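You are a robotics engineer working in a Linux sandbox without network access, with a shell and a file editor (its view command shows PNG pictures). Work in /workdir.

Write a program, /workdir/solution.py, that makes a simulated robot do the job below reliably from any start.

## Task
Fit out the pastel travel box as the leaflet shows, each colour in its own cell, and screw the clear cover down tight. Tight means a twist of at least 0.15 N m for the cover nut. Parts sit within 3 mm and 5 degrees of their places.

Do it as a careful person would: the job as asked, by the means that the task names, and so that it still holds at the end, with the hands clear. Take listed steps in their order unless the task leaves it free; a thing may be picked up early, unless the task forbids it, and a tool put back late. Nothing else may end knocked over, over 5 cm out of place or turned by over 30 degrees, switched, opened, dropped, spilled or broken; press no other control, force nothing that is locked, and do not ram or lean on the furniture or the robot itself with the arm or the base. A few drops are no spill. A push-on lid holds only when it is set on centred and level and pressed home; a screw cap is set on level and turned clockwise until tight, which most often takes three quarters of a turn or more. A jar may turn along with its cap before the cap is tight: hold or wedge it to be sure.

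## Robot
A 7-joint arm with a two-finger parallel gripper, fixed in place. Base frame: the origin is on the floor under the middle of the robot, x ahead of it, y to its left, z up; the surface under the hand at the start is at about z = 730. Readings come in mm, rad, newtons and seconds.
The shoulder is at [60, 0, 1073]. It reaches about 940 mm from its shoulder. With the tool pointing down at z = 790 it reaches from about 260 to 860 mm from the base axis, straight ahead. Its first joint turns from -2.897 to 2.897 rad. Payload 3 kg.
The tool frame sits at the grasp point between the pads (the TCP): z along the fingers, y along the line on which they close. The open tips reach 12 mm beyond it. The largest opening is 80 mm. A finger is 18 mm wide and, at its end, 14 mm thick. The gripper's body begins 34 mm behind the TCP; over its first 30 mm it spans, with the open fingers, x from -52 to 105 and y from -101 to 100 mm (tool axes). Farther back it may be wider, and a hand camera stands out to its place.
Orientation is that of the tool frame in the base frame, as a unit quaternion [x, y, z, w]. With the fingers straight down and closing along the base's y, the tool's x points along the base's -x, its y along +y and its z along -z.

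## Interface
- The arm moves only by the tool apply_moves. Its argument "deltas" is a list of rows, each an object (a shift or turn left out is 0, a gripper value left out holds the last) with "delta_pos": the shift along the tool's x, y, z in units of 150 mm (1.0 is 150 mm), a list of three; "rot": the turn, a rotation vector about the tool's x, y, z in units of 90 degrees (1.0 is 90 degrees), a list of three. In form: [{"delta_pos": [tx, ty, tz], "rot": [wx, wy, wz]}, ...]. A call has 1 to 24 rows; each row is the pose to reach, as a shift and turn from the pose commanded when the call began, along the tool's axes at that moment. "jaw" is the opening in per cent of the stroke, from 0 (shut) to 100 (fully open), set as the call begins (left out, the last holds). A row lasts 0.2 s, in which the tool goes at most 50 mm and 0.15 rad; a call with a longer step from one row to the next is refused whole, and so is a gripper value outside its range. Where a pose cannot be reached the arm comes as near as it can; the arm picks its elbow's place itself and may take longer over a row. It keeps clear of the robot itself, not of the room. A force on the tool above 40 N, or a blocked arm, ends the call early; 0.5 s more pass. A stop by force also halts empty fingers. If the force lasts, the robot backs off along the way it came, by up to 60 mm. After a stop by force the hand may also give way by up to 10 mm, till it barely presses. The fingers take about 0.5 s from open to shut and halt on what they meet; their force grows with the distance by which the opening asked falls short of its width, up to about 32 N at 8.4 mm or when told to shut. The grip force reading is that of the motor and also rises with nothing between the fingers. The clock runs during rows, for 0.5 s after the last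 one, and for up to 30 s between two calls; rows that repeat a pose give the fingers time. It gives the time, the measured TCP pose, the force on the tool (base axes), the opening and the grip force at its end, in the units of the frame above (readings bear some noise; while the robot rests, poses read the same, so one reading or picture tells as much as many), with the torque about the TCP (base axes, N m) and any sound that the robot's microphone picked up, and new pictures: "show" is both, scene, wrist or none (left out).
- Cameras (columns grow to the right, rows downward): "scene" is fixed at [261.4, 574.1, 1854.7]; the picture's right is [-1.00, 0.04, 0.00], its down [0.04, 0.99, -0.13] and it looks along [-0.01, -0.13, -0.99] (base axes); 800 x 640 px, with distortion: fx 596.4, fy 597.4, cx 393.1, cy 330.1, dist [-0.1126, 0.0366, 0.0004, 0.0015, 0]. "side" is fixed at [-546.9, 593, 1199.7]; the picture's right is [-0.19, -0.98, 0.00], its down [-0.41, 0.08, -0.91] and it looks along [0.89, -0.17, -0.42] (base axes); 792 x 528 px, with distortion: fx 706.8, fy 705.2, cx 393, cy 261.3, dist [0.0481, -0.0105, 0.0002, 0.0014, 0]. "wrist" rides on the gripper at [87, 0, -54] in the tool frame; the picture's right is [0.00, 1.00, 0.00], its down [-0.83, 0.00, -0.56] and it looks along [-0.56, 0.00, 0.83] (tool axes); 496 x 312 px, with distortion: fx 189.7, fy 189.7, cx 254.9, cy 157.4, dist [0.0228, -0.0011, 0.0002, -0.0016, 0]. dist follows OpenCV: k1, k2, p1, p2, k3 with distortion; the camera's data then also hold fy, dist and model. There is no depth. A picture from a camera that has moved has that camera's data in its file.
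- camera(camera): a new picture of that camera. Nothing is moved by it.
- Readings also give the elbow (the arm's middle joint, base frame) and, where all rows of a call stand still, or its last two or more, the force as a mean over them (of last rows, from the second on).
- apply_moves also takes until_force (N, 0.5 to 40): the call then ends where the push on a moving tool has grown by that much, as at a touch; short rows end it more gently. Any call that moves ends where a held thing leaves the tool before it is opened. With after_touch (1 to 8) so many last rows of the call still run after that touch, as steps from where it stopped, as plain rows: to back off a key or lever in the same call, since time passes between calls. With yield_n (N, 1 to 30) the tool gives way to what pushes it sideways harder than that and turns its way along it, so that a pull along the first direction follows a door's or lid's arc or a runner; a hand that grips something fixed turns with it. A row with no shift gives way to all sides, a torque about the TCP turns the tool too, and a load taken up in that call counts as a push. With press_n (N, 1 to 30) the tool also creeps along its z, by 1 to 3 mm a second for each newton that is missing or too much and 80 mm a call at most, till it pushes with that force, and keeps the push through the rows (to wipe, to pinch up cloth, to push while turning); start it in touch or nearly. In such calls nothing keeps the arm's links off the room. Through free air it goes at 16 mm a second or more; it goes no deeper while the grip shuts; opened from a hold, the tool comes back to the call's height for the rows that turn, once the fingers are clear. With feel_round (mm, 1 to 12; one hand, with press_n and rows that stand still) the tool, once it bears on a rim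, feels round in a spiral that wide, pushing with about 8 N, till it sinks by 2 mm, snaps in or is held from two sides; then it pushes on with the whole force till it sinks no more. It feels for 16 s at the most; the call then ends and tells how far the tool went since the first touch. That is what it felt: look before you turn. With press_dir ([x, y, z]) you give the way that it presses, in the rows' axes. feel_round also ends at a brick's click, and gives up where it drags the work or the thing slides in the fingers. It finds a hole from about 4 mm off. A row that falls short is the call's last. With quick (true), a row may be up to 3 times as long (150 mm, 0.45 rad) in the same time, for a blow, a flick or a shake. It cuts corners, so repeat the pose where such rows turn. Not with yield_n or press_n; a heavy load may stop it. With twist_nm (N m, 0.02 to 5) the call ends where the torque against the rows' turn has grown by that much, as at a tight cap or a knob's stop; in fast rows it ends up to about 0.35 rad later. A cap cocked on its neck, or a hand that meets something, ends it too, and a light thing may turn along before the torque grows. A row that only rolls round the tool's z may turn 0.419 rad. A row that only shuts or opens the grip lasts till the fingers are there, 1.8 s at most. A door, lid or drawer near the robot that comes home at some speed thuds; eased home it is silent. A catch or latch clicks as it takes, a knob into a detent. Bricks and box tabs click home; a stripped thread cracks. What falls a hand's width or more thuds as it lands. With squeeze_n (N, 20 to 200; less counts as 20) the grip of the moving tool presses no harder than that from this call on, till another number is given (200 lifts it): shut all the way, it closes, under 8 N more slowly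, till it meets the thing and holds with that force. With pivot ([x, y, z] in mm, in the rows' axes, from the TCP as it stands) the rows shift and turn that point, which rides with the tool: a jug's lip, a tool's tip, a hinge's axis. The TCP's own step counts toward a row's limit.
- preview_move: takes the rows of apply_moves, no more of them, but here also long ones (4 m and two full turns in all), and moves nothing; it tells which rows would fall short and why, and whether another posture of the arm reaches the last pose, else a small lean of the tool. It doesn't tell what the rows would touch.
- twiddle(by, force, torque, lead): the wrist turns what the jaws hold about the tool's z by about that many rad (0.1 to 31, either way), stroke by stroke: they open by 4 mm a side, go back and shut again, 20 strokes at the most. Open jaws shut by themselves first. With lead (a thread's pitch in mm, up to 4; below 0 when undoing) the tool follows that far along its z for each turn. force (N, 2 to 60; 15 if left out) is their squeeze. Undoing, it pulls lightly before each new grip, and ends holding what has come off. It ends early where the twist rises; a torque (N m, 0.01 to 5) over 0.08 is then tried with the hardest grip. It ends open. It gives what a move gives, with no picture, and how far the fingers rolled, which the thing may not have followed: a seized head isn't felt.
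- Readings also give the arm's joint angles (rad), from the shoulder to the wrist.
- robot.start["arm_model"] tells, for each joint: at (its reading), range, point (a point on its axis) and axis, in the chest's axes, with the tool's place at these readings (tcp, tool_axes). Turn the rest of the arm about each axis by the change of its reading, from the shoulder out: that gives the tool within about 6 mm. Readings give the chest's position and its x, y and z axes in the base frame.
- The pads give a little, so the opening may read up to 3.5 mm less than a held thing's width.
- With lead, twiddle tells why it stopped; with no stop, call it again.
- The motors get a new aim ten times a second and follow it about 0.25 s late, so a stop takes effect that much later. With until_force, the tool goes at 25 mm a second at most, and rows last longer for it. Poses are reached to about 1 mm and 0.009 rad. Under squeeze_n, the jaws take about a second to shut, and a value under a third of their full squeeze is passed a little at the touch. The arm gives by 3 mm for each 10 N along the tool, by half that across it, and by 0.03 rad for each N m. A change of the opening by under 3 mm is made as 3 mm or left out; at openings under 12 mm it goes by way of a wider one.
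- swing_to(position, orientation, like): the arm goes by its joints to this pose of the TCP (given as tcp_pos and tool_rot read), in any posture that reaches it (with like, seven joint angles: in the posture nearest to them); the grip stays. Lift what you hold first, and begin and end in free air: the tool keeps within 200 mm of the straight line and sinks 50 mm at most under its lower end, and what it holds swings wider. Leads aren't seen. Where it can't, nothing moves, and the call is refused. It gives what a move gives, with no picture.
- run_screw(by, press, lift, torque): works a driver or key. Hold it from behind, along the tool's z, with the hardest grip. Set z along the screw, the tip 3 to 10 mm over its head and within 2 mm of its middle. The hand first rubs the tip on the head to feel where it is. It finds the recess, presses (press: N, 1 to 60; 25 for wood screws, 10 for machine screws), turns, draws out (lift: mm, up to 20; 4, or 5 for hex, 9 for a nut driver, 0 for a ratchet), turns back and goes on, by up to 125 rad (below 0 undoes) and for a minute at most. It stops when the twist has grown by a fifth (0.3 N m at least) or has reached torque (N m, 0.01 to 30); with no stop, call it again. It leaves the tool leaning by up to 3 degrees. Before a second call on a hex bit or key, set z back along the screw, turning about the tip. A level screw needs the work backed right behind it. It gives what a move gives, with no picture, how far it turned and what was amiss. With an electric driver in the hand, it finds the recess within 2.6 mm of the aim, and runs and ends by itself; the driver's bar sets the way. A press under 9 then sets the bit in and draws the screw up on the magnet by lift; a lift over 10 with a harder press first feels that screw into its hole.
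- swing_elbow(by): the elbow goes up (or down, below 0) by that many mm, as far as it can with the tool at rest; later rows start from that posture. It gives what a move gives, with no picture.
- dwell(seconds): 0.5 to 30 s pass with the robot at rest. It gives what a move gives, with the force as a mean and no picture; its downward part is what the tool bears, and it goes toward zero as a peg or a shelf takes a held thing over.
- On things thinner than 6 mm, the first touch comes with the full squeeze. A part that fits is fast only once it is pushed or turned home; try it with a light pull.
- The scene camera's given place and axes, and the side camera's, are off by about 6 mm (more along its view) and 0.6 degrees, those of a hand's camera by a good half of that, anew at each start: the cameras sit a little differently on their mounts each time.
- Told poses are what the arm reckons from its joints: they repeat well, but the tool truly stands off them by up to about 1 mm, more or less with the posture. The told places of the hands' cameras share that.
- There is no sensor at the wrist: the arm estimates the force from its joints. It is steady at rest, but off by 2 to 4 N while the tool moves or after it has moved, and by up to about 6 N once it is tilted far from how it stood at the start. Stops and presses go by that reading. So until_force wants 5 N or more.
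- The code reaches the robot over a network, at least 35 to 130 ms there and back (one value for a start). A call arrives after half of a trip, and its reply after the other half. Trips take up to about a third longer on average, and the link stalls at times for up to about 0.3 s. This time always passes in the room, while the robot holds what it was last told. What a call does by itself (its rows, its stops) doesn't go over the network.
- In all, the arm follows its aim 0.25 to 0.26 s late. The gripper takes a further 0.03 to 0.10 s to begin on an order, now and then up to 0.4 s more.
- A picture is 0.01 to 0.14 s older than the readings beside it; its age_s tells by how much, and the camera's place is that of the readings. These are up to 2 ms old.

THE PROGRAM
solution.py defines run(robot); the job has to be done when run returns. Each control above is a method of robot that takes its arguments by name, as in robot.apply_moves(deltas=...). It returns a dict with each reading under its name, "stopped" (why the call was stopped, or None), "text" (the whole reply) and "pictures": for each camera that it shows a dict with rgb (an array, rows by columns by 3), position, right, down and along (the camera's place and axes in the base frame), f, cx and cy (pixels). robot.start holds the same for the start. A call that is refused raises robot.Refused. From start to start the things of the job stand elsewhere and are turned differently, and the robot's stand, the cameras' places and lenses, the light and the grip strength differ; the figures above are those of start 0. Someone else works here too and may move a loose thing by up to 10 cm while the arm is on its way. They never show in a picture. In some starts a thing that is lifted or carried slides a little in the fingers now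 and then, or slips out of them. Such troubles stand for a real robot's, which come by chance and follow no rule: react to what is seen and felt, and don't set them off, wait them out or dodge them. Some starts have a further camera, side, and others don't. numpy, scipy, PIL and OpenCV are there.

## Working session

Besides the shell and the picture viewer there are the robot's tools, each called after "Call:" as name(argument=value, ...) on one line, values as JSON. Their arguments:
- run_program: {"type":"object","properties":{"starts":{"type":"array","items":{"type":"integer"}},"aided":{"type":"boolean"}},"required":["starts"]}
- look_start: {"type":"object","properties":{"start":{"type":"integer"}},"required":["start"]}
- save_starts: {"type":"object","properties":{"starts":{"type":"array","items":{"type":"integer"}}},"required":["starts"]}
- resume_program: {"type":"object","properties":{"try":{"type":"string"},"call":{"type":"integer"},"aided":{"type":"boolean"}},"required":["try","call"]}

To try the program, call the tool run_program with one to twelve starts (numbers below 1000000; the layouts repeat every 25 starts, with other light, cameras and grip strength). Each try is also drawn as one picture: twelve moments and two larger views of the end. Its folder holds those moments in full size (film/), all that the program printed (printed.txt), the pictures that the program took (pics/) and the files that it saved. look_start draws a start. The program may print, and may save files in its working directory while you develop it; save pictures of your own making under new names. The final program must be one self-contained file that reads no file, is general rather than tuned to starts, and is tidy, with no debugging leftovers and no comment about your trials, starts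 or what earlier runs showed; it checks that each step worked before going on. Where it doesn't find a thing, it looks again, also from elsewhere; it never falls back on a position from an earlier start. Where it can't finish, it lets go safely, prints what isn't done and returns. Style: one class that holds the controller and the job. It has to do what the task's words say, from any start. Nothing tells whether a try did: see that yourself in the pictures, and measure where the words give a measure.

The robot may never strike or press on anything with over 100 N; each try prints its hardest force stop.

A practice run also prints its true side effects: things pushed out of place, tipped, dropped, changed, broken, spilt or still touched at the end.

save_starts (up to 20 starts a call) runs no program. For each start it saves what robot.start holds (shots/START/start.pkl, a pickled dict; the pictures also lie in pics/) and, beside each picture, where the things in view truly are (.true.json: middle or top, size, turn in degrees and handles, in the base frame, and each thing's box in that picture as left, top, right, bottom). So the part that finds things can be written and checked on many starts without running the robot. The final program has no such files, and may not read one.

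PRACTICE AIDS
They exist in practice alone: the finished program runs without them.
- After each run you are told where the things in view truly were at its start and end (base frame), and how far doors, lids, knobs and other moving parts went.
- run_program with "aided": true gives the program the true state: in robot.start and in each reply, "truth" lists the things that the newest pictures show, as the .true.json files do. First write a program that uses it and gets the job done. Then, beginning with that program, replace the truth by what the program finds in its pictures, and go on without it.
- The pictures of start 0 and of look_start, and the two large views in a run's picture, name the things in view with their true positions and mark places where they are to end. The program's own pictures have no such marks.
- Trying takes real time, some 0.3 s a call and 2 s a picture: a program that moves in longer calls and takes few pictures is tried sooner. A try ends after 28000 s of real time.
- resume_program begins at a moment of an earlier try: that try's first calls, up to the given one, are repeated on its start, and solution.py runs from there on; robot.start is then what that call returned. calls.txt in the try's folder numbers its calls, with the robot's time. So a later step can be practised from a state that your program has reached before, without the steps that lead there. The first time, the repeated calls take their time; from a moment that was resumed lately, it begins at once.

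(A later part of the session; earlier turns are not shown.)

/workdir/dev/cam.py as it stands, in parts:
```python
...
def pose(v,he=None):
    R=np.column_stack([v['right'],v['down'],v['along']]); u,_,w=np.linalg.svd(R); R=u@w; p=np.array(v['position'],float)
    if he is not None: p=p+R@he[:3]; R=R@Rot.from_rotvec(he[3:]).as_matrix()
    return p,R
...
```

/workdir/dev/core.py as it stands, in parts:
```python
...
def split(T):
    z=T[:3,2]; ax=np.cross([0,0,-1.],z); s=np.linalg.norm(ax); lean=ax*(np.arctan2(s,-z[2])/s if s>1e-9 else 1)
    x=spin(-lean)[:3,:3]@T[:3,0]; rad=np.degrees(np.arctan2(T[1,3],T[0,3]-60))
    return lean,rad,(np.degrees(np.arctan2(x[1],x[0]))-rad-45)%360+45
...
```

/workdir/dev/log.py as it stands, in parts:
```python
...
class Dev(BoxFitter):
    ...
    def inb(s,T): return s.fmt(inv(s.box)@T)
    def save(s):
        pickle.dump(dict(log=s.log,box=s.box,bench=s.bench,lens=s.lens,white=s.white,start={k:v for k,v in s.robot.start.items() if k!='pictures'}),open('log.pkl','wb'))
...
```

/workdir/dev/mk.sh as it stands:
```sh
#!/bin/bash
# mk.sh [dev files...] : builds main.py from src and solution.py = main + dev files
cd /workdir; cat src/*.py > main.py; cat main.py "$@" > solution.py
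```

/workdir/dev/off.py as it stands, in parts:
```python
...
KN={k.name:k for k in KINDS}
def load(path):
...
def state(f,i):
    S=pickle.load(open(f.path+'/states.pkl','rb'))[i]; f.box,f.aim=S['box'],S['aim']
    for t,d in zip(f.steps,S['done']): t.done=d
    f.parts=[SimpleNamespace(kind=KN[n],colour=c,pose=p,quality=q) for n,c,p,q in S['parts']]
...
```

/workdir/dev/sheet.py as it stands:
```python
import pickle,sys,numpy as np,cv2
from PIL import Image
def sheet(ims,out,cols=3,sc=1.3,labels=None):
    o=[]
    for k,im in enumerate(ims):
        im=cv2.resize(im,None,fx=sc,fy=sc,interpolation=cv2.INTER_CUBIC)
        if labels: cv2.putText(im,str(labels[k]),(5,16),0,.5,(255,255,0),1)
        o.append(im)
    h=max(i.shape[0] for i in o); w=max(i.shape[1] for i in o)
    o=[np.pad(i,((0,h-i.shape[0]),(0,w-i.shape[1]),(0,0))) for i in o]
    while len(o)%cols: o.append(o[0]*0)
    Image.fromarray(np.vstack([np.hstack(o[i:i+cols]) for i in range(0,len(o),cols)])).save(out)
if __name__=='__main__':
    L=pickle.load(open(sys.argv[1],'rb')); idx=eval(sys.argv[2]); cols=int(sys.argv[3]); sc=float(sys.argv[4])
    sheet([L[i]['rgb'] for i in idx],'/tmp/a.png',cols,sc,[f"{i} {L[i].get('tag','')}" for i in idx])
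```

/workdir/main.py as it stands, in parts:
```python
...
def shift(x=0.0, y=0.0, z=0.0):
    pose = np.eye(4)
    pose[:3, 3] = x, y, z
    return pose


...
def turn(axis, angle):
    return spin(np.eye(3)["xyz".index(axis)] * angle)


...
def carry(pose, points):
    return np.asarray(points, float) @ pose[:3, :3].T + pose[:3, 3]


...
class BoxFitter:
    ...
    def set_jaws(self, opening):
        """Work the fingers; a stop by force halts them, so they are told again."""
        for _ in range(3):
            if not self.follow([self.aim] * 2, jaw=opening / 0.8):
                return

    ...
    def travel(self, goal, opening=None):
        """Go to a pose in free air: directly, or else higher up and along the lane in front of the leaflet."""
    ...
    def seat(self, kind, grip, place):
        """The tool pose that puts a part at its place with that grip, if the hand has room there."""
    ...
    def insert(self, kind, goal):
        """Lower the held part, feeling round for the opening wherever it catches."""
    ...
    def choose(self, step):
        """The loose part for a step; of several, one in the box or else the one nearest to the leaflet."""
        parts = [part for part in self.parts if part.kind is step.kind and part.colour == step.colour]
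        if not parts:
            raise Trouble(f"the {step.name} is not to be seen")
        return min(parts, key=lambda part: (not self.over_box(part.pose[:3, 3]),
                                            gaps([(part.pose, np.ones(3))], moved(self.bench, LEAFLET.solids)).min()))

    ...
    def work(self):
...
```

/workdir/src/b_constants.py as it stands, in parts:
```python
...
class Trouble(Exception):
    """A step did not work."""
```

```bash
cd /workdir && awk '/== 4 long/{c++} c==1' runs/043_start63/dbg.txt | head -24 | cut -c1-130; echo; awk '/== 4 long/{c++} c==2' runs/043_start63/dbg.txt | head -24 | cut -c1-130; echo;  grep -B14 "does not go in" runs/039_start47/dbg.txt | cut -c1-130;  grep -B14 "does not go in" runs/039_start54/dbg.txt | cut -c1-130
```

```text
 176  240.3  == 4 long divider real 280
 178  245.2    locate [50]  [34.4 -168.7 8.0 | 174.1 p0.0 r-0.0] 0.65
 180  247.6    locate [50, 51]  [35.8 -169.2 8.2 | 174.0 p-0.0 r-0.0] 0.62
 184  252.8    take [-11.4 -164.0 19.0 | 174.1 p0.0 r0.0] gap 6.9 cost 0.1 direct True t 0.0 w 3.2 [-46.4 0.0 11.0 | 0.0 p0.0 r-0.
 186  254.3    box [52] [0.5 -0.1 0.0 | -0.0 p0.0 r0.0] 0.64 0.66 
 186  254.3    grip 52 [-48.5 0.0 6.9 | 0.2 p3.0 r0.0] 0.15 0.29 11.1
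 188  255.6    box [53] [0.2 0.4 0.0 | -0.0 p0.0 r0.0] 0.6 0.64 
 188  255.6    grip 53 [-48.3 0.7 6.9 | 0.2 p3.0 r0.0] 0.39 0.51 0.9
 189  256.5    goal [-47.9 -19.9 26.4 | -179.8 p3.0 r-0.0] off [2.0 0.5 -25.4 | 0.1 p0.4 r0.0]
 190  257.6    STOP [-48.3 -19.7 49.3 | -179.9 p2.7 r-0.2] F [0.1 0.4 0.8] w 2.9 stopped in row 3: the force on the tool changed b
 192  263.7    STOP [-47.3 -19.4 48.9 | -179.7 p3.0 r0.0] F [ 0.8 -0.1  1.1] w 2.9 stopped in row 2: the force on the tool changed
 194  269.8    STOP [-47.5 -19.2 48.8 | -179.9 p3.0 r0.0] F [0.5 0.8 1.5] w 2.9 stopped in row 2: the force on the tool changed by
 196  276.7    STOP [-47.9 -20.1 32.9 | -179.6 p2.8 r0.2] F [-2.2  1.7  1.3] w 2.9 stopped in row 6: the force on the tool changed
 198  283.0    STOP [-47.5 -19.6 32.6 | -179.5 p3.2 r-0.2] F [-0.9  0.2  1.5] w 2.9 stopped in row 2: the force on the tool change
 200  289.2    STOP [-47.6 -19.1 32.4 | -179.5 p3.0 r-0.1] F [0.3 1.8 0.8] w 2.9 stopped in row 2: the force on the tool changed b
 201  291.1    TROUBLE the long divider does not go in
 201  291.1  == recover
 206  298.4  box [54] [-2.6 0.8 0.0 | 0.7 p0.0 r0.0] 0.68 0.69 
 206  298.4  box [54] [-2.6 0.7 0.0 | 0.7 p0.0 r0.0] 0.67 0.69 
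 206  298.4  regain 54 [-2.6 0.8 0.0 | 0.7 p0.0 r0.0]
 206  298.4  set down [180.0 -30.0 8.0 | -90.4 p0.0 r0.0]
 209  305.5  STOP [181.1 -81.4 24.5 | -90.8 p2.8 r-0.2] F [0.  2.1 1.2] w 2.9 stopped in row 4: the force on the tool changed by a
 215  312.6  box [55] [0.1 0.0 0.0 | -0.0 p0.0 r0.0] 0.67 0.69 
 215  312.6  box [55] [0.1 0.0 0.0 | -0.0 p0.0 r0.0] 0.68 0.69 

 265  374.0  == 4 long divider real 411
 267  387.6    locate [80]  [180.6 -32.7 8.0 | 89.9 p0.0 r0.0] 0.61
 269  390.0    locate [80, 81]  [181.1 -32.0 8.4 | 89.8 p0.1 r0.0] 0.6
 273  395.1    take [180.5 -78.7 19.0 | -90.1 p-0.0 r0.0] gap 4.4 cost 0.0 direct True t 0.0 w 3.2 [-46.0 0.0 11.2 | 180.0 p0.0 r0
 275  399.1    box [82] [0.1 0.2 0.0 | -0.1 p0.0 r0.0] 0.65 0.65 
 275  399.1    grip 82 [-45.1 -0.2 11.4 | -180.0 p0.1 r0.0] 0.41 0.49 1.0
 277  400.3    box [83] [0.0 -0.2 0.0 | -0.0 p0.0 r0.0] 0.63 0.66 
 277  400.3    grip 83 [-45.3 -0.4 11.2 | 179.9 p0.1 r0.0] 0.49 0.54 0.4
 278  401.1    goal [45.3 -19.4 28.2 | -0.1 p-0.1 r0.0] off [-0.2 -0.2 -25.0 | 0.1 p0.3 r-0.1]
 279  403.2    STOP [45.5 -19.2 34.2 | -0.1 p-0.5 r-0.0] F [-1.   1.6  0.3] w 3.2 stopped in row 8: the force on the tool changed 
 281  409.7    STOP [44.2 -19.4 27.0 | 0.2 p0.4 r-0.0] F [-1.2 -0.9  0.2] w 3.2 stopped in row 2: the force on the tool changed by
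 286  416.3    STOP [91.2 -18.3 37.0 | -0.3 p-0.1 r0.1] F [-1.3  0.1  0.2] w 0.0 stopped in row 8: the force on the tool changed b
 287  417.1    proud 0.0
 291  422.5    proud -0.2
 293  424.0    box [84] [-0.4 0.6 0.0 | -0.1 p0.0 r0.0] 0.66 0.64 
 293  424.0    inspect 84 [-0.2 -0.0 0.0 | 0.0 p0.0 r-0.0] 0.72 
 293  424.0  == 5 yellow real 444
 295  427.1    locate [85] yellow [-406.7 -82.0 9.3 | 35.6 p0.0 r0.0] 0.81
 297  428.7    locate [85, 86] yellow [-406.8 -82.0 9.0 | 35.5 p-2.5 r-0.2] 0.74
 301  433.9    take [-406.7 -82.0 23.8 | 35.6 p0.0 r-0.0] gap 11.8 cost 0.1 direct True t 0.0 w 18.1 [-0.5 -0.0 14.0 | 0.0 p0.0 r-
 303  436.5    box [87] [0.1 -0.4 0.0 | 0.1 p0.0 r0.0] 0.66 0.67 
 303  436.5    grip 87 [-0.8 -0.5 13.7 | -0.1 p-0.0 r-0.1] 0.53 0.64 0.7
 305  437.7    box [88] [0.0 0.1 0.0 | 0.1 p0.0 r0.0] 0.62 0.59 
 305  437.7    grip 88 [-0.8 -0.8 13.5 | -0.1 p-2.3 r-0.1] 0.54 0.69 1.3

 153  234.0    locate [45, 47]  [0.0 -118.6 8.1 | -0.0 p-0.1 r0.0] 0.51
 155  235.2    locate [45, 48]  [-2.1 -118.8 8.0 | -0.1 p-0.0 r0.0] 0.51
 159  240.7    take [46.0 -118.7 19.0 | -0.0 p-0.1 r-0.0] gap 7.0 cost 0.1 direct True t 0.0 w 3.4 [-45.7 0.0 11.1 | 0.0 p0.0 r-0.
 161  242.3    box [49] [0.3 -0.1 0.0 | -0.0 p0.0 r0.0] 0.6 0.6 
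 161  242.3    grip 49 [-46.0 -0.2 11.0 | -0.1 p-0.1 r-0.0] 0.32 0.32 0.6
 163  243.7    box [50] [-0.2 0.0 0.0 | 0.0 p0.0 r0.0] 0.54 0.58 
 163  243.7    grip 50 [-46.6 -0.5 10.8 | -0.0 p-0.0 r-0.0] 0.36 0.33 0.7
 164  244.7    goal [46.6 18.5 27.7 | -0.0 p-0.0 r0.0] off [-0.3 -0.7 -25.0 | 0.0 p-0.0 r0.0]
 165  246.5    STOP [46.0 19.1 42.4 | 0.1 p0.1 r-0.0] F [-1.4  0.9  1.6] w 3.4 stopped in row 5: the force on the tool changed by 
 167  252.8    STOP [46.5 18.9 42.2 | 0.2 p0.3 r0.0] F [-0.4  0.4  1.4] w 3.4 stopped in row 2: the force on the tool changed by a
 169  259.0    STOP [46.4 18.9 42.2 | 0.2 p0.1 r-0.0] F [-1.1 -0.3  1.8] w 3.4 stopped in row 2: the force on the tool changed by 
 171  265.3    STOP [46.4 18.9 42.1 | -0.1 p0.2 r-0.2] F [-0.4  0.1  1.9] w 3.4 stopped in row 2: the force on the tool changed by
 173  271.6    STOP [46.3 19.1 42.1 | -0.2 p-0.0 r0.3] F [-0.4 -0.2  3. ] w 3.4 stopped in row 2: the force on the tool changed by
 175  277.9    STOP [47.3 18.8 42.4 | -0.1 p-0.0 r-0.1] F [-0.9 -0.5  3.6] w 3.4 stopped in row 2: the force on the tool changed b
 176  279.7    TROUBLE the long divider does not go in
 519  743.6    locate [137, 138]  [283.0 -0.1 2.8 | 90.0 p0.0 r0.0] 0.7
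 523  749.1    take [283.2 -0.1 21.6 | -8.0 p-0.0 r-0.1] gap 9.6 cost 0.1 direct True t 0.0 w 21.6 [0.5 -0.0 19.2 | -98.0 p-0.0 r0
 525  754.1    settle [-0.5 1.8 129.2 | 82.0 p0.0 r0.0] [-0.1 -0.5 -0.4] [0.3 0.  0.3] [-1.3  0.4  0.6  2.2 -0.4  0.6 -2.6]
 526  754.1    box [139] [-0.1 -0.2 0.0 | -0.0 p0.0 r0.0] 0.61 0.64 
 526  754.1    grip 139 [-1.2 -0.1 18.6 | -97.5 p0.5 r3.6] 0.41 0.54 7.2
 529  756.7    box [140] [0.1 -0.1 0.0 | -0.0 p0.0 r0.0] 0.58 0.59 
 529  756.7    grip 140 [-1.4 -0.3 18.4 | -97.5 p0.5 r3.6] 0.52 0.53 0.4
 530  757.8    goal [0.7 2.5 50.3 | 82.5 p-3.7 r-0.1] off [-1.3 -0.5 -24.0 | -0.1 p0.0 r-0.1]
 531  759.4    STOP [0.1 2.8 66.0 | 82.7 p-3.6 r0.9] F [3.4 0.4 0.2] w 21.6 stopped in row 5: the force on the tool changed by as 
 533  765.9    STOP [-0.1 2.6 63.0 | 82.7 p-3.5 r1.1] F [ 2.5 -0.3  1.8] w 21.6 stopped in row 3: the force on the tool changed by
 535  772.2    STOP [-0.2 2.5 62.5 | 82.7 p-3.5 r0.9] F [ 1.7  1.  -0.5] w 21.6 stopped in row 2: the force on the tool changed by
 537  778.5    STOP [0.6 2.8 62.2 | 82.6 p-3.5 r1.0] F [ 3.3  0.9 -0.4] w 21.6 stopped in row 2: the force on the tool changed by 
 539  784.9    STOP [0.3 3.2 62.2 | 82.7 p-3.2 r0.7] F [2.5 0.2 3.3] w 21.6 stopped in row 3: the force on the tool changed by as 
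 541  791.2    STOP [0.2 2.9 62.2 | 82.7 p-3.3 r0.7] F [ 2.2  0.8 -0.1] w 21.6 stopped in row 3: the force on the tool changed by 
 542  793.0    TROUBLE the cover does not go in
```

Call:
save_starts(starts=[63,64,65,66,67,68,69,70,75,80,81,82])

```text
shots/63: start.pkl, pics/000_scene.true.json, pics/000_wrist.true.json, pics/000_side.true.json
shots/64: start.pkl, pics/000_scene.true.json, pics/000_wrist.true.json, pics/000_side.true.json
shots/65: start.pkl, pics/000_scene.true.json, pics/000_wrist.true.json, pics/000_side.true.json
shots/66: start.pkl, pics/000_scene.true.json, pics/000_wrist.true.json, pics/000_side.true.json
shots/67: start.pkl, pics/000_scene.true.json, pics/000_wrist.true.json, pics/000_side.true.json
shots/68: start.pkl, pics/000_scene.true.json, pics/000_wrist.true.json, pics/000_side.true.json
shots/69: start.pkl, pics/000_scene.true.json, pics/000_wrist.true.json, pics/000_side.true.json
shots/70: start.pkl, pics/000_scene.true.json, pics/000_wrist.true.json, pics/000_side.true.json
shots/75: start.pkl, pics/000_scene.true.json, pics/000_wrist.true.json, pics/000_side.true.json
shots/80: start.pkl, pics/000_scene.true.json, pics/000_wrist.true.json, pics/000_side.true.json
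shots/81: start.pkl, pics/000_scene.true.json, pics/000_wrist.true.json, pics/000_side.true.json
shots/82: start.pkl, pics/000_scene.true.json, pics/000_wrist.true.json, pics/000_side.true.json
```

```bash
cd /workdir && cat dev/lay.py | head -30; ls runs/043_start63 shots | head -60; cat dev/fin.py | head -30
```

```text
import sys; sys.path.insert(0,'/workdir/dev')
from off import *
def layout(n):
    T=[]
    for m in (n,n+25):
        for p in glob.glob(f'/workdir/shots/{m}/pics/*.true.json'):
            J=json.load(open(p)); J=J if isinstance(J,list) else J.get('things',J)
            for t in J:
                c=t.get('centre') or t.get('middle')
                if m==n and c and not any(u['name']==t['name'] and norm(np.subtract(u['c'],c))<8 for u in T): T.append(dict(t,c=c))
    S=pickle.load(open(f'/workdir/shots/{n}/start.pkl','rb')); f=BoxFitter(SimpleNamespace(start=S))
    b=[t for t in T if 'box' in t['name']][0]; B=shift(*b['c'][:2],738.4)@turn('z',b['yaw'])
    if B[:3,1]@(B[:3,3]-f.shoulder)<0: B=B@turn('z',180)
    f.box=f.bench=B@shift(0,10)
    for t in T:
        k=KN.get(t['name'].replace('jumbo ',''))
        if k:
            P=shift(*t['c'])@turn('z',t['yaw']); tilt=t.get('tilt',0)
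            if k is not PASTEL and tilt>45: P=P@turn('x',90)
            if tilt<3 or tilt>80: z=abs(P[2,:3])@k.half; P[2,3]=738.4+z-(8.3 if P[2,3]-z<734 else 0)
            f.parts.append(SimpleNamespace(kind=k,pose=P,colour=None,tilt=tilt))
    return f
if __name__=='__main__':
  for n in range(25):
    f=layout(n); out=[]
    for p in f.parts:
        if p.kind is PASTEL: continue
        x,y,z=carry(inv(f.bench),p.pose[:3,3])
        if min(abs(y-118),abs(y+119),abs(y+155))<1.6 and abs(wrap(azimuth((inv(f.bench)@p.pose)[:3,0]),180))<1.5: continue
        g=f.plan_grasp(p,f.steps[0 if p.kind is SHORT else 3].place)
runs/043_start63:
calls.txt
dbg.txt
film
film.png
log.pkl
pics
printed.txt
solution.py
states.pkl

shots:
0
1
10
11
12
13
14
15
16
17
18
19
2
20
21
22
23
24
25
26
27
28
29
3
30
31
32
33
34
35
36
37
38
39
4
5
6
63
64
65
66
67
68
69
7
70
75
8
import sys; sys.path.insert(0,'/workdir/dev')
from off import *
def errs(l):
    T=l['truth'] or []; B=l['box']; D=[carry(inv(B),t['centre']) for t in T if 'div' in t['name']]
    if len(D)<5: return None
    off=np.mean(D,0); E={}
    for t in T:
        if 'pastel' in t['name'] and 'box' not in t['name']:
            x,y,z=carry(inv(B),t['centre'])-off
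            if abs(x)<130 and abs(y)<55: E[int((x+128)//64+4*((57-y)//38))]=np.array([wrap(x-32,64),wrap(y,38)])
    return E
for p in sorted(glob.glob('/workdir/runs/'+sys.argv[1]+'_*'),key=lambda p:int(p.split('start')[1])):
    L=pickle.load(open(p+'/log.pkl','rb'))['log']; o=[]
    for n in (17,18,19,20):
        A={}
        for l in L:
            if sum(l['done'])==min(n,19) and (E:=errs(l)):
                for k,e in E.items():
                    if n==20 or k not in A: A[k]=e
        if A: V=np.array(list(A.values())); o.append(f"{norm(V,axis=1).max():.1f}{V.mean(0)}")
    print(p.split('start')[1],*o)
```

```bash
cd /workdir && cat > dev/mover.py <<'EOF'
import sys,re; sys.path.insert(0,'/workdir/dev')
from off import *
import os
for d in sorted(glob.glob('/workdir/runs/'+sys.argv[1]+'_*'),key=lambda p:int(p.split('start')[1])):
    n=int(d.split('start')[1])
    if not os.path.exists(f'/workdir/shots/{n}') or not os.path.exists(d+'/states.pkl'): continue
    T=[]
    for p in glob.glob(f'/workdir/shots/{n}/pics/*.true.json'):
        J=json.load(open(p)); J=J if isinstance(J,list) else J.get('things',J)
        for t in J:
            c=t.get('centre') or t.get('middle')
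            if c and not any(u['name']==t['name'] and norm(np.subtract(u['c'],c))<8 for u in T): T.append(dict(t,c=np.array(c)))
    S=pickle.load(open(d+'/states.pkl','rb'))[0]; o=[]
    for t in T:
        nm=t['name'].replace('jumbo ','')
        if 'box' in nm: e=norm((carry(S['box'],(0,-10,0))-t['c'])[:2])
        elif nm in KN: e=min(norm((p[:3,3]-t['c'])[:2]) for k,c,p,q in S['parts'] if k==nm)
        else: o.append(nm); continue
        if e>4: o.append(f'{nm} {e:.0f}')
    print(n,len(T),len(S['parts']),o)
EOF
python dev/mover.py 043; cat shots/63/pics/000_scene.true.json | head -c 900; head -12 runs/043_start63/calls.txt | cut -c1-200
```

```text
63 16 20 []
64 16 20 []
65 16 20 []
66 16 20 []
67 16 20 []
68 16 20 []
69 16 20 []
70 16 20 []
75 16 20 []
80 16 20 []
81 16 20 []
82 16 20 []
{"time_s": 0.0, "things": [{"name": "pastel travel box", "centre": [538.0, 472.0, 764.0], "size": [320.0, 154.0, 50.0], "yaw": -44.0, "tilt": 0, "foot_top_z": [739.0, 788.0], "box": [333, 224, 539, 351]}, {"name": "short divider", "centre": [388.0, 748.0, 747.0], "size": [118.0, 4.0, 16.0], "yaw": -48.0, "tilt": 0, "foot_top_z": [739.0, 755.0], "box": [248, 189, 313, 214]}, {"name": "short divider", "centre": [594.0, 596.0, 747.0], "size": [118.0, 4.0, 16.0], "yaw": -44.0, "tilt": 0, "foot_top_z": [739.0, 755.0], "box": [392, 207, 460, 229]}, {"name": "short divider", "centre": [702.0, 490.0, 747.0], "size": [118.0, 4.0, 16.0], "yaw": -44.0, "tilt": 0, "foot_top_z": [739.0, 755.0], "box": [477, 229, 546, 251]}, {"name": "long divider", "centre": [452.0, 333.0, 747.0], "size": [260.0, 4.0, 16.0], "yaw": -50.0, "tilt": 0, "foot_top_z": [739.0, 755.0], "box": [430, 387, 508, 419]}, {"name":1 0.8 s apply_moves
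2 1.5 s apply_moves
3 1.6 s camera
4 3.2 s camera
5 7.1 s apply_moves
6 7.1 s camera
7 10.4 s apply_moves
8 10.4 s camera
9 12.2 s apply_moves
10 13.0 s swing_to
11 13.0 s camera
12 15.0 s apply_moves
```

```bash
cd /workdir && cat dev/x9.py dev/st.py dev/last.sh; grep "==" runs/043_start68/dbg.txt | cut -c1-50 | head -30; tail -32 runs/043_start68/dbg.txt | cut -c1-120 | grep -v wrench | head -20
```

```text
def run(robot):
    s=Dev(robot); s.restore(STATE)
    try: JOB(s)
    except Exception: s.p(traceback.format_exc()[-200:].replace('\n',' ')); print('failed')
    finally: s.save()
# st.py run index -> prints STATE=... for a resume
import sys,pickle,numpy as np
S=pickle.load(open('/workdir/runs/'+sys.argv[1]+'/states.pkl','rb'))[int(sys.argv[2])]
def c(x):
    if isinstance(x,np.ndarray): return x.tolist()
    if isinstance(x,(list,tuple)): return [c(y) for y in x]
    if isinstance(x,np.generic): return x.item()
    return x
print('\nSTATE=',{k:c(v) for k,v in S.items()}); print('call',S['call'],'done',sum(S['done']),file=sys.stderr)
#!/bin/bash
d=$(ls -d /workdir/runs/* | tail -1); echo $d; sed 's/stopped in row \([0-9]*\): the force on the tool changed.*/row \1/; s/^.\{12\}//' $d/dbg.txt | grep -v "${1:-XXX}" | cut -c1-140 | head -${2:-60}
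  66   74.8  == 0 short divider real 125
  94  134.7  == 1 short divider real 205
 121  182.4  == 2 short divider real 280
 147  216.2  == 3 long divider real 305
 173  246.9  == 4 long divider real 329
 200  278.4  == 5 yellow real 350
 218  296.4  == 6 orange real 364
 237  319.3  == 7 red real 379
 256  342.8  == 8 pink real 395
 275  365.1  == 9 green real 411
 293  385.1  == 10 teal real 426
 321  425.7  == 11 blue real 455
 349  461.8  == 12 purple real 485
 367  481.9  == 13 white real 502
 385  503.4  == 14 grey real 519
 404  525.1  == 15 brown real 535
 423  547.6  == 16 black real 556
 466  593.2  == 17 cover real 596
 486  620.7  == 18 nut real 616
 691  823.7  == 19 nut real 916
 901 1041.9  == recover
 689  821.8    box [141] [-0.7 -0.6 0.0 | -0.3 p0.0 r0.0] 0.53 0.52 
 691  823.7    box [142] [0.4 0.1 0.0 | 0.0 p0.0 r0.0] 0.56 0.54 
 691  823.7    inspect 142 [0.1 -0.1 -0.2 | -0.1 p0.0 r0.0] 0.54 
 691  823.7  == 19 nut real 916
 694  830.7    locate [143]  [186.1 -120.5 6.7 | -0.0 p-0.0 r-0.0] 0.71
 696  832.5    locate [143, 144]  [186.4 -120.5 7.2 | -0.0 p-0.0 r-0.0] 0.69
 700  837.6    take [186.1 -120.5 14.9 | -110.0 p0.0 r-0.0] gap 2.9 cost 0.2 direct True t 0.1 w 24.8 [-0.4 0.0 8.2 | -1
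 702  840.4    box [145] [0.0 -0.7 0.0 | -0.1 p0.0 r0.0] 0.56 0.54 
 702  840.4    grip 145 [-0.9 0.0 7.7 | -110.0 p0.1 r0.2] 0.6 0.65 0.8
 704  841.7    box [146] [0.2 -0.1 0.0 | -0.0 p0.0 r0.0] 0.49 0.47 
 704  841.7    grip 146 [-0.9 -0.1 7.6 | -110.0 p0.2 r0.4] 0.65 0.68 0.2
 705  842.5    goal [-143.9 -1.0 48.6 | -80.0 p-0.5 r-0.0] off [-0.2 0.2 -19.9 | -0.2 p-0.1 r-0.1]
 706  844.2    STOP [-144.0 -0.4 55.0 | -79.8 p-0.4 r0.1] F [-0.7 -1.4  1.1] w 24.8 stopped in row 5: the force on the t
 712  853.9    box [147] [-0.2 -0.3 0.0 | 0.3 p0.0 r0.0] 0.53 0.5 
 823  961.9    box [148] [0.3 -0.7 0.0 | 0.2 p0.0 r0.0] 0.53 0.49 
 898 1038.8    box [149] [0.1 -0.6 0.0 | 0.2 p0.0 r0.0] 0.55 0.53 
 901 1041.9    box [150] [0.0 0.0 0.0 | -0.1 p0.0 r0.0] 0.53 0.54 
 901 1041.9    inspect 150 [-0.0 -0.2 -0.0 | 0.1 p0.0 r0.0] 0.53 
 901 1041.9  == recover
```

```bash
cd /workdir && cat > dev/fault.py <<'EOF'

class Faulty(Dev):
    def __init__(s,robot):
        super().__init__(robot)
        r=s.rng=np.random.default_rng(int(robot.start['pictures']['scene']['rgb'].sum()))
        s.faults={int(r.integers(0,5)):'drop', int(r.integers(5,9)):'part', int(r.integers(9,13)):'box', int(r.integers(13,17)):'drop', 17:r.choice(['drop','none']), int(r.integers(18,20)):'drop'}
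    def idx(s,step): return [t is step for t in s.steps].index(True)
    def install(s,step):
        k=s.faults.get(s.idx(step)); a=s.rng.uniform(0,2*np.pi); d=s.rng.uniform(20,90)
        if k in('part','box'):
            del s.faults[s.idx(step)]; s.p('FAULT',k,round(d))
            if k=='part': p=s.choose(step); p.pose=shift(d*np.cos(a),d*np.sin(a))@p.pose@turn('z',s.rng.uniform(-30,30))
            else: s.box=s.box@shift(d*np.cos(a),.6*d*np.sin(a))@turn('z',s.rng.uniform(-10,10))
        super().install(step)
    def present(s,step):
        if s.faults.get(s.idx(step))=='drop':
            del s.faults[s.idx(step)]
            goal=shift(z=step.kind.entry+50)@s.seat(step.kind,s.grip,step.place)
            line=s.line(shift(z=max(0,goal[2,3]-s.aim[2,3]-10))@s.aim,goal,10)
            near=[p for p in line if (abs(carry(inv(s.box),p[:3,3])[:2])<(175,85)).all()]
            s.travel(near[s.rng.integers(len(near))]); s.p('FAULT drop',s.inb(s.tool@s.grip))
            s.set_jaws(s.width+8); s.set_jaws(0); raise Trouble('dropped')
        return super().present(step)
def run(robot):
    s=Faulty(robot)
    try: s.work()
    except Exception: s.p(traceback.format_exc()); raise
    finally: s.save(); print('done',sum(t.done for t in s.steps),'real',round(time.time()-s.t0))
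EOF
dev/mk.sh dev/log.py dev/fault.py; python -c "import solution"
```

```text
(no output)
```

Call:
run_program(starts=[64,65,66,68,69,70,80,82], aided=true)

```text
start 64: the program ran to its end; ended at 633 s after 409 calls; force stops 0; side effects: none; picture: runs/045_start64/film.png
truly, at the start (base frame, mm): pastel travel box middle [359.0, 458.0, 764.0], turned -45.0 degrees; short divider middle [274.0, 794.0, 747.0], turned 48.0 degrees; short divider middle [448.0, 513.0, 747.0], turned -40.0 degrees; short divider middle [523.0, 474.0, 747.0], turned -45.0 degrees; long divider middle [256.0, 355.0, 747.0], turned -45.0 degrees; long divider middle [281.0, 380.0, 747.0], turned -45.0 degrees; jumbo pastel middle [156.0, 675.0, 748.0], turned 42.0 degrees; jumbo pastel middle [5.0, 598.0, 748.0], turned -36.0 degrees; jumbo pastel middle [112.0, 598.0, 748.0], turned 36.0 degrees; jumbo pastel middle [-33.0, 750.0, 739.0], turned 135.0 degrees; jumbo pastel middle [71.0, 547.0, 748.0], turned -150.0 degrees; jumbo pastel middle [220.0, 721.0, 748.0], turned -33.0 degrees; jumbo pastel middle [50.0, 836.0, 739.0], turned 12.0 degrees; jumbo pastel middle [245.0, 642.0, 748.0], turned -49.0 degrees; jumbo pastel middle [160.0, 557.0, 748.0], turned -41.0 degrees; jumbo pastel middle [153.0, 803.0, 748.0], turned 0.0 degrees
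truly, at the end (base frame, mm): pastel travel box middle [345.0, 444.0, 764.0], turned -45.0 degrees; short divider middle [367.0, 546.0, 766.0], turned 51.0 degrees; short divider middle [352.0, 452.0, 755.0], turned 45.0 degrees; short divider middle [307.0, 497.0, 755.0], turned 45.0 degrees; long divider middle [256.0, 355.0, 747.0], turned -45.0 degrees; long divider middle [281.0, 380.0, 747.0], turned -45.0 degrees; jumbo pastel middle [156.0, 675.0, 748.0], turned 42.0 degrees; jumbo pastel middle [5.0, 598.0, 748.0], turned -36.0 degrees; jumbo pastel middle [112.0, 598.0, 748.0], turned 36.0 degrees; jumbo pastel middle [-33.0, 750.0, 739.0], turned 135.0 degrees; jumbo pastel middle [71.0, 547.0, 748.0], turned -150.0 degrees; jumbo pastel middle [220.0, 721.0, 748.0], turned -33.0 degrees; jumbo pastel middle [50.0, 836.0, 739.0], turned 12.0 degrees; jumbo pastel middle [245.0, 642.0, 748.0], turned -49.0 degrees; jumbo pastel middle [160.0, 557.0, 748.0], turned -41.0 degrees; jumbo pastel middle [153.0, 803.0, 748.0], turned 0.0 degrees
Stopped: the short divider is not to be seen. Not done: short divider, long divider, long divider, yellow pastel, orange pastel, red pastel, pink pastel, green pastel, teal pastel, blue pastel, purple pastel, white pastel, grey pastel, brown pastel, black pastel, cover, nut, nut
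done 2 real 697

start 65: the program ran to its end; ended at 1614 s after 1238 calls; force stops 0; side effects: none; picture: runs/045_start65/film.png
truly, at the start (base frame, mm): pastel travel box middle [465.0, 352.0, 764.0], turned -45.0 degrees; short divider middle [414.0, 583.0, 747.0], turned -45.0 degrees; short divider middle [521.0, 476.0, 747.0], turned -45.0 degrees; short divider middle [629.0, 368.0, 747.0], turned -45.0 degrees; long divider middle [362.0, 249.0, 747.0], turned -45.0 degrees; long divider middle [387.0, 274.0, 747.0], turned -45.0 degrees; jumbo pastel middle [229.0, 618.0, 748.0], turned 6.0 degrees; jumbo pastel middle [154.0, 660.0, 745.0], turned 165.0 degrees; jumbo pastel middle [308.0, 494.0, 748.0], turned -51.0 degrees; jumbo pastel middle [58.0, 700.0, 739.0], turned 115.0 degrees; jumbo pastel middle [57.0, 605.0, 739.0], turned 173.0 degrees; jumbo pastel middle [329.0, 698.0, 748.0], turned 60.0 degrees; jumbo pastel middle [138.0, 506.0, 748.0], turned -79.0 degrees; jumbo pastel middle [339.0, 578.0, 748.0], turned 166.0 degrees; jumbo pastel middle [258.0, 456.0, 748.0], turned -35.0 degrees; jumbo pastel middle [279.0, 726.0, 748.0], turned -28.0 degrees
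truly, at the end (base frame, mm): pastel travel box middle [466.0, 353.0, 764.0], turned -45.0 degrees; short divider middle [473.0, 359.0, 755.0], turned -135.0 degrees; short divider middle [428.0, 405.0, 755.0], turned 45.0 degrees; short divider middle [518.0, 314.0, 755.0], turned 45.0 degrees; long divider middle [459.0, 346.0, 755.0], turned -45.0 degrees; long divider middle [486.0, 372.0, 755.0], turned -45.0 degrees; jumbo pastel middle [432.0, 454.0, 756.0], turned -45.0 degrees; jumbo pastel middle [477.0, 409.0, 756.0], turned 134.0 degrees; jumbo pastel middle [523.0, 362.0, 756.0], turned -45.0 degrees; jumbo pastel middle [568.0, 318.0, 756.0], turned 135.0 degrees; jumbo pastel middle [406.0, 427.0, 756.0], turned 135.0 degrees; jumbo pastel middle [450.0, 382.0, 756.0], turned -45.0 degrees; jumbo pastel middle [496.0, 336.0, 756.0], turned -45.0 degrees; jumbo pastel middle [541.0, 290.0, 756.0], turned 135.0 degrees; jumbo pastel middle [379.0, 400.0, 756.0], turned -45.0 degrees; jumbo pastel middle [423.0, 355.0, 756.0], turned -45.0 degrees
The box is fitted out and both nuts are tight.
done 20 real 1481

start 66: the program ran to its end; ended at 1733 s after 1210 calls; force stops 0; side effects: none; picture: runs/045_start66/film.png
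truly, at the start (base frame, mm): pastel travel box middle [579.0, 18.0, 764.0], turned -90.0 degrees; short divider middle [708.0, 217.0, 747.0], turned -90.0 degrees; short divider middle [707.0, 65.0, 747.0], turned -90.0 degrees; short divider middle [707.0, -87.0, 747.0], turned -90.0 degrees; long divider middle [434.0, 18.0, 747.0], turned -90.0 degrees; long divider middle [470.0, 18.0, 747.0], turned -90.0 degrees; jumbo pastel middle [617.0, 302.0, 748.0], turned -31.0 degrees; jumbo pastel middle [461.0, 248.0, 748.0], turned 178.0 degrees; jumbo pastel middle [570.0, 229.0, 748.0], turned -96.0 degrees; jumbo pastel middle [479.0, 408.0, 748.0], turned -129.0 degrees; jumbo pastel middle [610.0, 398.0, 748.0], turned -136.0 degrees; jumbo pastel middle [704.0, 496.0, 739.0], turned 34.0 degrees; jumbo pastel middle [513.0, 521.0, 739.0], turned 40.0 degrees; jumbo pastel middle [673.0, 217.0, 748.0], turned -67.0 degrees; jumbo pastel middle [544.0, 403.0, 748.0], turned -67.0 degrees; jumbo pastel middle [693.0, 404.0, 748.0], turned -168.0 degrees
truly, at the end (base frame, mm): pastel travel box middle [579.0, 19.0, 764.0], turned -90.0 degrees; short divider middle [589.0, 19.0, 755.0], turned 180.0 degrees; short divider middle [589.0, 83.0, 755.0], turned 0.0 degrees; short divider middle [589.0, -45.0, 755.0], turned 0.0 degrees; long divider middle [570.0, 19.0, 755.0], turned -90.0 degrees; long divider middle [608.0, 18.0, 755.0], turned -90.0 degrees; jumbo pastel middle [627.0, 115.0, 756.0], turned -90.0 degrees; jumbo pastel middle [627.0, 51.0, 756.0], turned 89.0 degrees; jumbo pastel middle [627.0, -13.0, 756.0], turned -90.0 degrees; jumbo pastel middle [626.0, -76.0, 756.0], turned 90.0 degrees; jumbo pastel middle [589.0, 114.0, 756.0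], turned -91.0 degrees; jumbo pastel middle [589.0, 50.0, 756.0], turned 90.0 degrees; jumbo pastel middle [588.0, -12.0, 756.0], turned -90.0 degrees; jumbo pastel middle [588.0, -77.0, 756.0], turned 90.0 degrees; jumbo pastel middle [552.0, 115.0, 756.0], turned -91.0 degrees; jumbo pastel middle [551.0, 52.0, 756.0], turned 90.0 degrees
Stopped: the nut is not on its stud. Not done: nut
done 19 real 1543

start 68: the program ran to its end; ended at 738 s after 502 calls; force stops 0; side effects: none; picture: runs/045_start68/film.png
truly, at the start (base frame, mm): pastel travel box middle [543.0, -72.0, 764.0], turned -90.0 degrees; short divider middle [642.0, 208.0, 747.0], turned 0.0 degrees; short divider middle [671.0, -23.0, 747.0], turned -90.0 degrees; short divider middle [672.0, -175.0, 747.0], turned -90.0 degrees; long divider middle [398.0, -73.0, 747.0], turned -90.0 degrees; long divider middle [434.0, -73.0, 747.0], turned -90.0 degrees; jumbo pastel middle [531.0, 221.0, 748.0], turned -90.0 degrees; jumbo pastel middle [505.0, 299.0, 748.0], turned 37.0 degrees; jumbo pastel middle [367.0, 147.0, 748.0], turned -90.0 degrees; jumbo pastel middle [399.0, 287.0, 748.0], turned 147.0 degrees; jumbo pastel middle [575.0, 297.0, 748.0], turned 101.0 degrees; jumbo pastel middle [653.0, 370.0, 739.0], turned -172.0 degrees; jumbo pastel middle [389.0, 464.0, 739.0], turned -91.0 degrees; jumbo pastel middle [591.0, 139.0, 748.0], turned -94.0 degrees; jumbo pastel middle [565.0, 422.0, 739.0], turned 87.0 degrees; jumbo pastel middle [653.0, 279.0, 748.0], turned -159.0 degrees
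truly, at the end (base frame, mm): pastel travel box middle [543.0, -72.0, 764.0], turned -90.0 degrees; short divider middle [554.0, -136.0, 755.0], turned 0.0 degrees; short divider middle [552.0, -8.0, 755.0], turned 0.0 degrees; short divider middle [553.0, -72.0, 755.0], turned 1.0 degrees; long divider middle [572.0, -72.0, 755.0], turned -90.0 degrees; long divider middle [501.0, -72.0, 776.0], turned -89.0 degrees; jumbo pastel middle [531.0, 221.0, 748.0], turned -90.0 degrees; jumbo pastel middle [505.0, 299.0, 748.0], turned 37.0 degrees; jumbo pastel middle [367.0, 147.0, 748.0], turned -90.0 degrees; jumbo pastel middle [399.0, 287.0, 748.0], turned 147.0 degrees; jumbo pastel middle [575.0, 297.0, 748.0], turned 101.0 degrees; jumbo pastel middle [653.0, 370.0, 739.0], turned -172.0 degrees; jumbo pastel middle [389.0, 464.0, 739.0], turned -91.0 degrees; jumbo pastel middle [591.0, 139.0, 748.0], turned -94.0 degrees; jumbo pastel middle [565.0, 422.0, 739.0], turned 87.0 degrees; jumbo pastel middle [653.0, 279.0, 748.0], turned -159.0 degrees
Stopped: the long divider is not to be seen. Not done: long divider, yellow pastel, orange pastel, red pastel, pink pastel, green pastel, teal pastel, blue pastel, purple pastel, white pastel, grey pastel, brown pastel, black pastel, cover, nut, nut
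done 4 real 730

start 69: the program ran to its end; ended at 1925 s after 1352 calls; force stops 0; side effects: none; picture: runs/045_start69/film.png
truly, at the start (base frame, mm): pastel travel box middle [577.0, 120.0, 764.0], turned -90.0 degrees; short divider middle [694.0, 392.0, 747.0], turned -120.0 degrees; short divider middle [705.0, 168.0, 747.0], turned -90.0 degrees; short divider middle [705.0, 16.0, 747.0], turned -90.0 degrees; long divider middle [432.0, 120.0, 747.0], turned -90.0 degrees; long divider middle [468.0, 120.0, 747.0], turned -90.0 degrees; jumbo pastel middle [463.0, 479.0, 748.0], turned 87.0 degrees; jumbo pastel middle [502.0, 356.0, 748.0], turned 36.0 degrees; jumbo pastel middle [569.0, 359.0, 748.0], turned -123.0 degrees; jumbo pastel middle [415.0, 511.0, 748.0], turned -122.0 degrees; jumbo pastel middle [577.0, 429.0, 748.0], turned 61.0 degrees; jumbo pastel middle [686.0, 493.0, 748.0], turned 171.0 degrees; jumbo pastel middle [488.0, 599.0, 739.0], turned -91.0 degrees; jumbo pastel middle [670.0, 572.0, 739.0], turned -18.0 degrees; jumbo pastel middle [622.0, 612.0, 739.0], turned -139.0 degrees; jumbo pastel middle [743.0, 470.0, 748.0], turned 73.0 degrees
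truly, at the end (base frame, mm): pastel travel box middle [579.0, 117.0, 764.0], turned -90.0 degrees; short divider middle [589.0, 52.0, 755.0], turned 180.0 degrees; short divider middle [589.0, 180.0, 755.0], turned 0.0 degrees; short divider middle [589.0, 116.0, 755.0], turned 0.0 degrees; long divider middle [570.0, 117.0, 755.0], turned -90.0 degrees; long divider middle [608.0, 116.0, 755.0], turned -90.0 degrees; jumbo pastel middle [627.0, 213.0, 756.0], turned 90.0 degrees; jumbo pastel middle [627.0, 148.0, 756.0], turned 90.0 degrees; jumbo pastel middle [627.0, 84.0, 756.0], turned -90.0 degrees; jumbo pastel middle [627.0, 21.0, 756.0], turned -90.0 degrees; jumbo pastel middle [589.0, 213.0, 756.0], turned 89.0 degrees; jumbo pastel middle [590.0, 150.0, 756.0], turned 88.0 degrees; jumbo pastel middle [589.0, 85.0, 756.0], turned -89.0 degrees; jumbo pastel middle [589.0, 21.0, 756.0], turned -90.0 degrees; jumbo pastel middle [551.0, 213.0, 756.0], turned -90.0 degrees; jumbo pastel middle [551.0, 148.0, 756.0], turned 90.0 degrees
Stopped: the nut is not on its stud. Not done: nut
done 19 real 1647

start 70: the program ran to its end; ended at 1906 s after 1469 calls; force stops 1, the hardest at 43 N; side effects: none; picture: runs/045_start70/film.png
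truly, at the start (base frame, mm): pastel travel box middle [499.0, 362.0, 764.0], turned -48.0 degrees; short divider middle [365.0, 747.0, 747.0], turned -177.0 degrees; short divider middle [576.0, 422.0, 747.0], turned 134.0 degrees; short divider middle [663.0, 371.0, 747.0], turned -48.0 degrees; long divider middle [391.0, 265.0, 747.0], turned -48.0 degrees; long divider middle [418.0, 289.0, 747.0], turned -48.0 degrees; jumbo pastel middle [158.0, 483.0, 748.0], turned -46.0 degrees; jumbo pastel middle [50.0, 599.0, 739.0], turned -158.0 degrees; jumbo pastel middle [369.0, 501.0, 748.0], turned -126.0 degrees; jumbo pastel middle [210.0, 676.0, 747.0], turned -45.0 degrees; jumbo pastel middle [206.0, 492.0, 748.0], turned -51.0 degrees; jumbo pastel middle [339.0, 613.0, 748.0], turned -51.0 degrees; jumbo pastel middle [215.0, 603.0, 748.0], turned 161.0 degrees; jumbo pastel middle [454.0, 597.0, 748.0], turned 92.0 degrees; jumbo pastel middle [311.0, 526.0, 748.0], turned 39.0 degrees; jumbo pastel middle [442.0, 684.0, 748.0], turned 120.0 degrees
truly, at the end (base frame, mm): pastel travel box middle [482.0, 350.0, 764.0], turned -48.0 degrees; short divider middle [532.0, 308.0, 755.0], turned -138.0 degrees; short divider middle [489.0, 356.0, 755.0], turned -138.0 degrees; short divider middle [447.0, 403.0, 755.0], turned 42.0 degrees; long divider middle [475.0, 343.0, 755.0], turned -48.0 degrees; long divider middle [503.0, 368.0, 755.0], turned -48.0 degrees; jumbo pastel middle [454.0, 451.0, 756.0], turned -48.0 degrees; jumbo pastel middle [496.0, 404.0, 756.0], turned 132.0 degrees; jumbo pastel middle [539.0, 357.0, 756.0], turned 132.0 degrees; jumbo pastel middle [583.0, 308.0, 756.0], turned -48.0 degrees; jumbo pastel middle [426.0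, 427.0, 756.0], turned -48.0 degrees; jumbo pastel middle [470.0, 380.0, 756.0], turned -49.0 degrees; jumbo pastel middle [512.0, 332.0, 756.0], turned 132.0 degrees; jumbo pastel middle [555.0, 284.0, 756.0], turned 132.0 degrees; jumbo pastel middle [398.0, 402.0, 756.0], turned -49.0 degrees; jumbo pastel middle [440.0, 354.0, 756.0], turned 132.0 degrees
The box is fitted out and both nuts are tight.
done 20 real 1786

start 80: the program ran to its end; ended at 1507 s after 920 calls; force stops 0; side effects: none; picture: runs/045_start80/film.png
truly, at the start (base frame, mm): pastel travel box middle [590.0, 63.0, 764.0], turned -89.0 degrees; short divider middle [725.0, 497.0, 739.0], turned -24.0 degrees; short divider middle [711.0, 372.0, 747.0], turned -58.0 degrees; short divider middle [720.0, -39.0, 747.0], turned -89.0 degrees; long divider middle [445.0, 60.0, 747.0], turned -89.0 degrees; long divider middle [481.0, 61.0, 747.0], turned -89.0 degrees; jumbo pastel middle [575.0, 356.0, 748.0], turned -90.0 degrees; jumbo pastel middle [462.0, 594.0, 739.0], turned -115.0 degrees; jumbo pastel middle [575.0, 261.0, 748.0], turned -128.0 degrees; jumbo pastel middle [424.0, 423.0, 748.0], turned -69.0 degrees; jumbo pastel middle [502.0, 258.0, 748.0], turned 21.0 degrees; jumbo pastel middle [634.0, 357.0, 748.0], turned -92.0 degrees; jumbo pastel middle [476.0, 528.0, 739.0], turned -142.0 degrees; jumbo pastel middle [661.0, 268.0, 748.0], turned -155.0 degrees; jumbo pastel middle [524.0, 323.0, 748.0], turned 9.0 degrees; jumbo pastel middle [640.0, 408.0, 748.0], turned 172.0 degrees
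truly, at the end (base frame, mm): pastel travel box middle [591.0, 63.0, 764.0], turned -89.0 degrees; short divider middle [602.0, 0.0, 755.0], turned -179.0 degrees; short divider middle [600.0, 63.0, 755.0], turned 1.0 degrees; short divider middle [599.0, 127.0, 755.0], turned 1.0 degrees; long divider middle [619.0, 64.0, 755.0], turned -89.0 degrees; long divider middle [712.0, -363.0, 732.0], turned -179.0 degrees; jumbo pastel middle [575.0, 356.0, 748.0], turned -90.0 degrees; jumbo pastel middle [462.0, 594.0, 739.0], turned -115.0 degrees; jumbo pastel middle [575.0, 261.0, 748.0], turned -128.0 degrees; jumbo pastel middle [424.0, 423.0, 748.0], turned -69.0 degrees; jumbo pastel middle [502.0, 258.0, 748.0], turned 21.0 degrees; jumbo pastel middle [635.0, 357.0, 748.0], turned -92.0 degrees; jumbo pastel middle [476.0, 528.0, 739.0], turned -142.0 degrees; jumbo pastel middle [661.0, 268.0, 748.0], turned -155.0 degrees; jumbo pastel middle [524.0, 323.0, 748.0], turned 9.0 degrees; jumbo pastel middle [640.0, 408.0, 748.0], turned 172.0 degrees
Stopped: the hand cannot get at the long divider. Not done: long divider, yellow pastel, orange pastel, red pastel, pink pastel, green pastel, teal pastel, blue pastel, purple pastel, white pastel, grey pastel, brown pastel, black pastel, cover, nut, nut
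done 4 real 1383

start 82: the program ran to its end; ended at 1695 s after 1307 calls; force stops 0; side effects: none; picture: runs/045_start82/film.png
truly, at the start (base frame, mm): pastel travel box middle [415.0, 360.0, 764.0], turned -45.0 degrees; short divider middle [362.0, 592.0, 747.0], turned -45.0 degrees; short divider middle [470.0, 485.0, 747.0], turned -45.0 degrees; short divider middle [579.0, 378.0, 747.0], turned -45.0 degrees; long divider middle [313.0, 257.0, 747.0], turned -45.0 degrees; long divider middle [388.0, 250.0, 747.0], turned -42.0 degrees; jumbo pastel middle [110.0, 682.0, 744.0], turned 127.0 degrees; jumbo pastel middle [87.0, 443.0, 748.0], turned 146.0 degrees; jumbo pastel middle [118.0, 519.0, 748.0], turned -42.0 degrees; jumbo pastel middle [-32.0, 630.0, 739.0], turned 54.0 degrees; jumbo pastel middle [45.0, 535.0, 748.0], turned -2.0 degrees; jumbo pastel middle [203.0, 753.0, 747.0], turned 97.0 degrees; jumbo pastel middle [239.0, 501.0, 748.0], turned -31.0 degrees; jumbo pastel middle [183.0, 660.0, 748.0], turned -10.0 degrees; jumbo pastel middle [175.0, 546.0, 748.0], turned 54.0 degrees; jumbo pastel middle [266.0, 707.0, 748.0], turned 8.0 degrees
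truly, at the end (base frame, mm): pastel travel box middle [416.0, 362.0, 764.0], turned -44.0 degrees; short divider middle [423.0, 368.0, 755.0], turned -134.0 degrees; short divider middle [469.0, 324.0, 755.0], turned -134.0 degrees; short divider middle [378.0, 413.0, 755.0], turned 46.0 degrees; long divider middle [410.0, 355.0, 755.0], turned -45.0 degrees; long divider middle [437.0, 382.0, 755.0], turned -45.0 degrees; jumbo pastel middle [381.0, 463.0, 756.0], turned 136.0 degrees; jumbo pastel middle [428.0, 418.0, 756.0], turned 135.0 degrees; jumbo pastel middle [473.0, 372.0, 756.0], turned -45.0 degrees; jumbo pastel middle [519.0, 327.0, 756.0], turned -45.0 degrees; jumbo pastel middle [355.0, 437.0, 756.0], turned -44.0 degrees; jumbo pastel middle [401.0, 390.0, 756.0], turned 135.0 degrees; jumbo pastel middle [446.0, 345.0, 756.0], turned -45.0 degrees; jumbo pastel middle [492.0, 300.0, 756.0], turned 135.0 degrees; jumbo pastel middle [328.0, 409.0, 756.0], turned -44.0 degrees; jumbo pastel middle [373.0, 364.0, 756.0], turned -45.0 degrees
The box is fitted out and both nuts are tight.
done 20 real 1582
```

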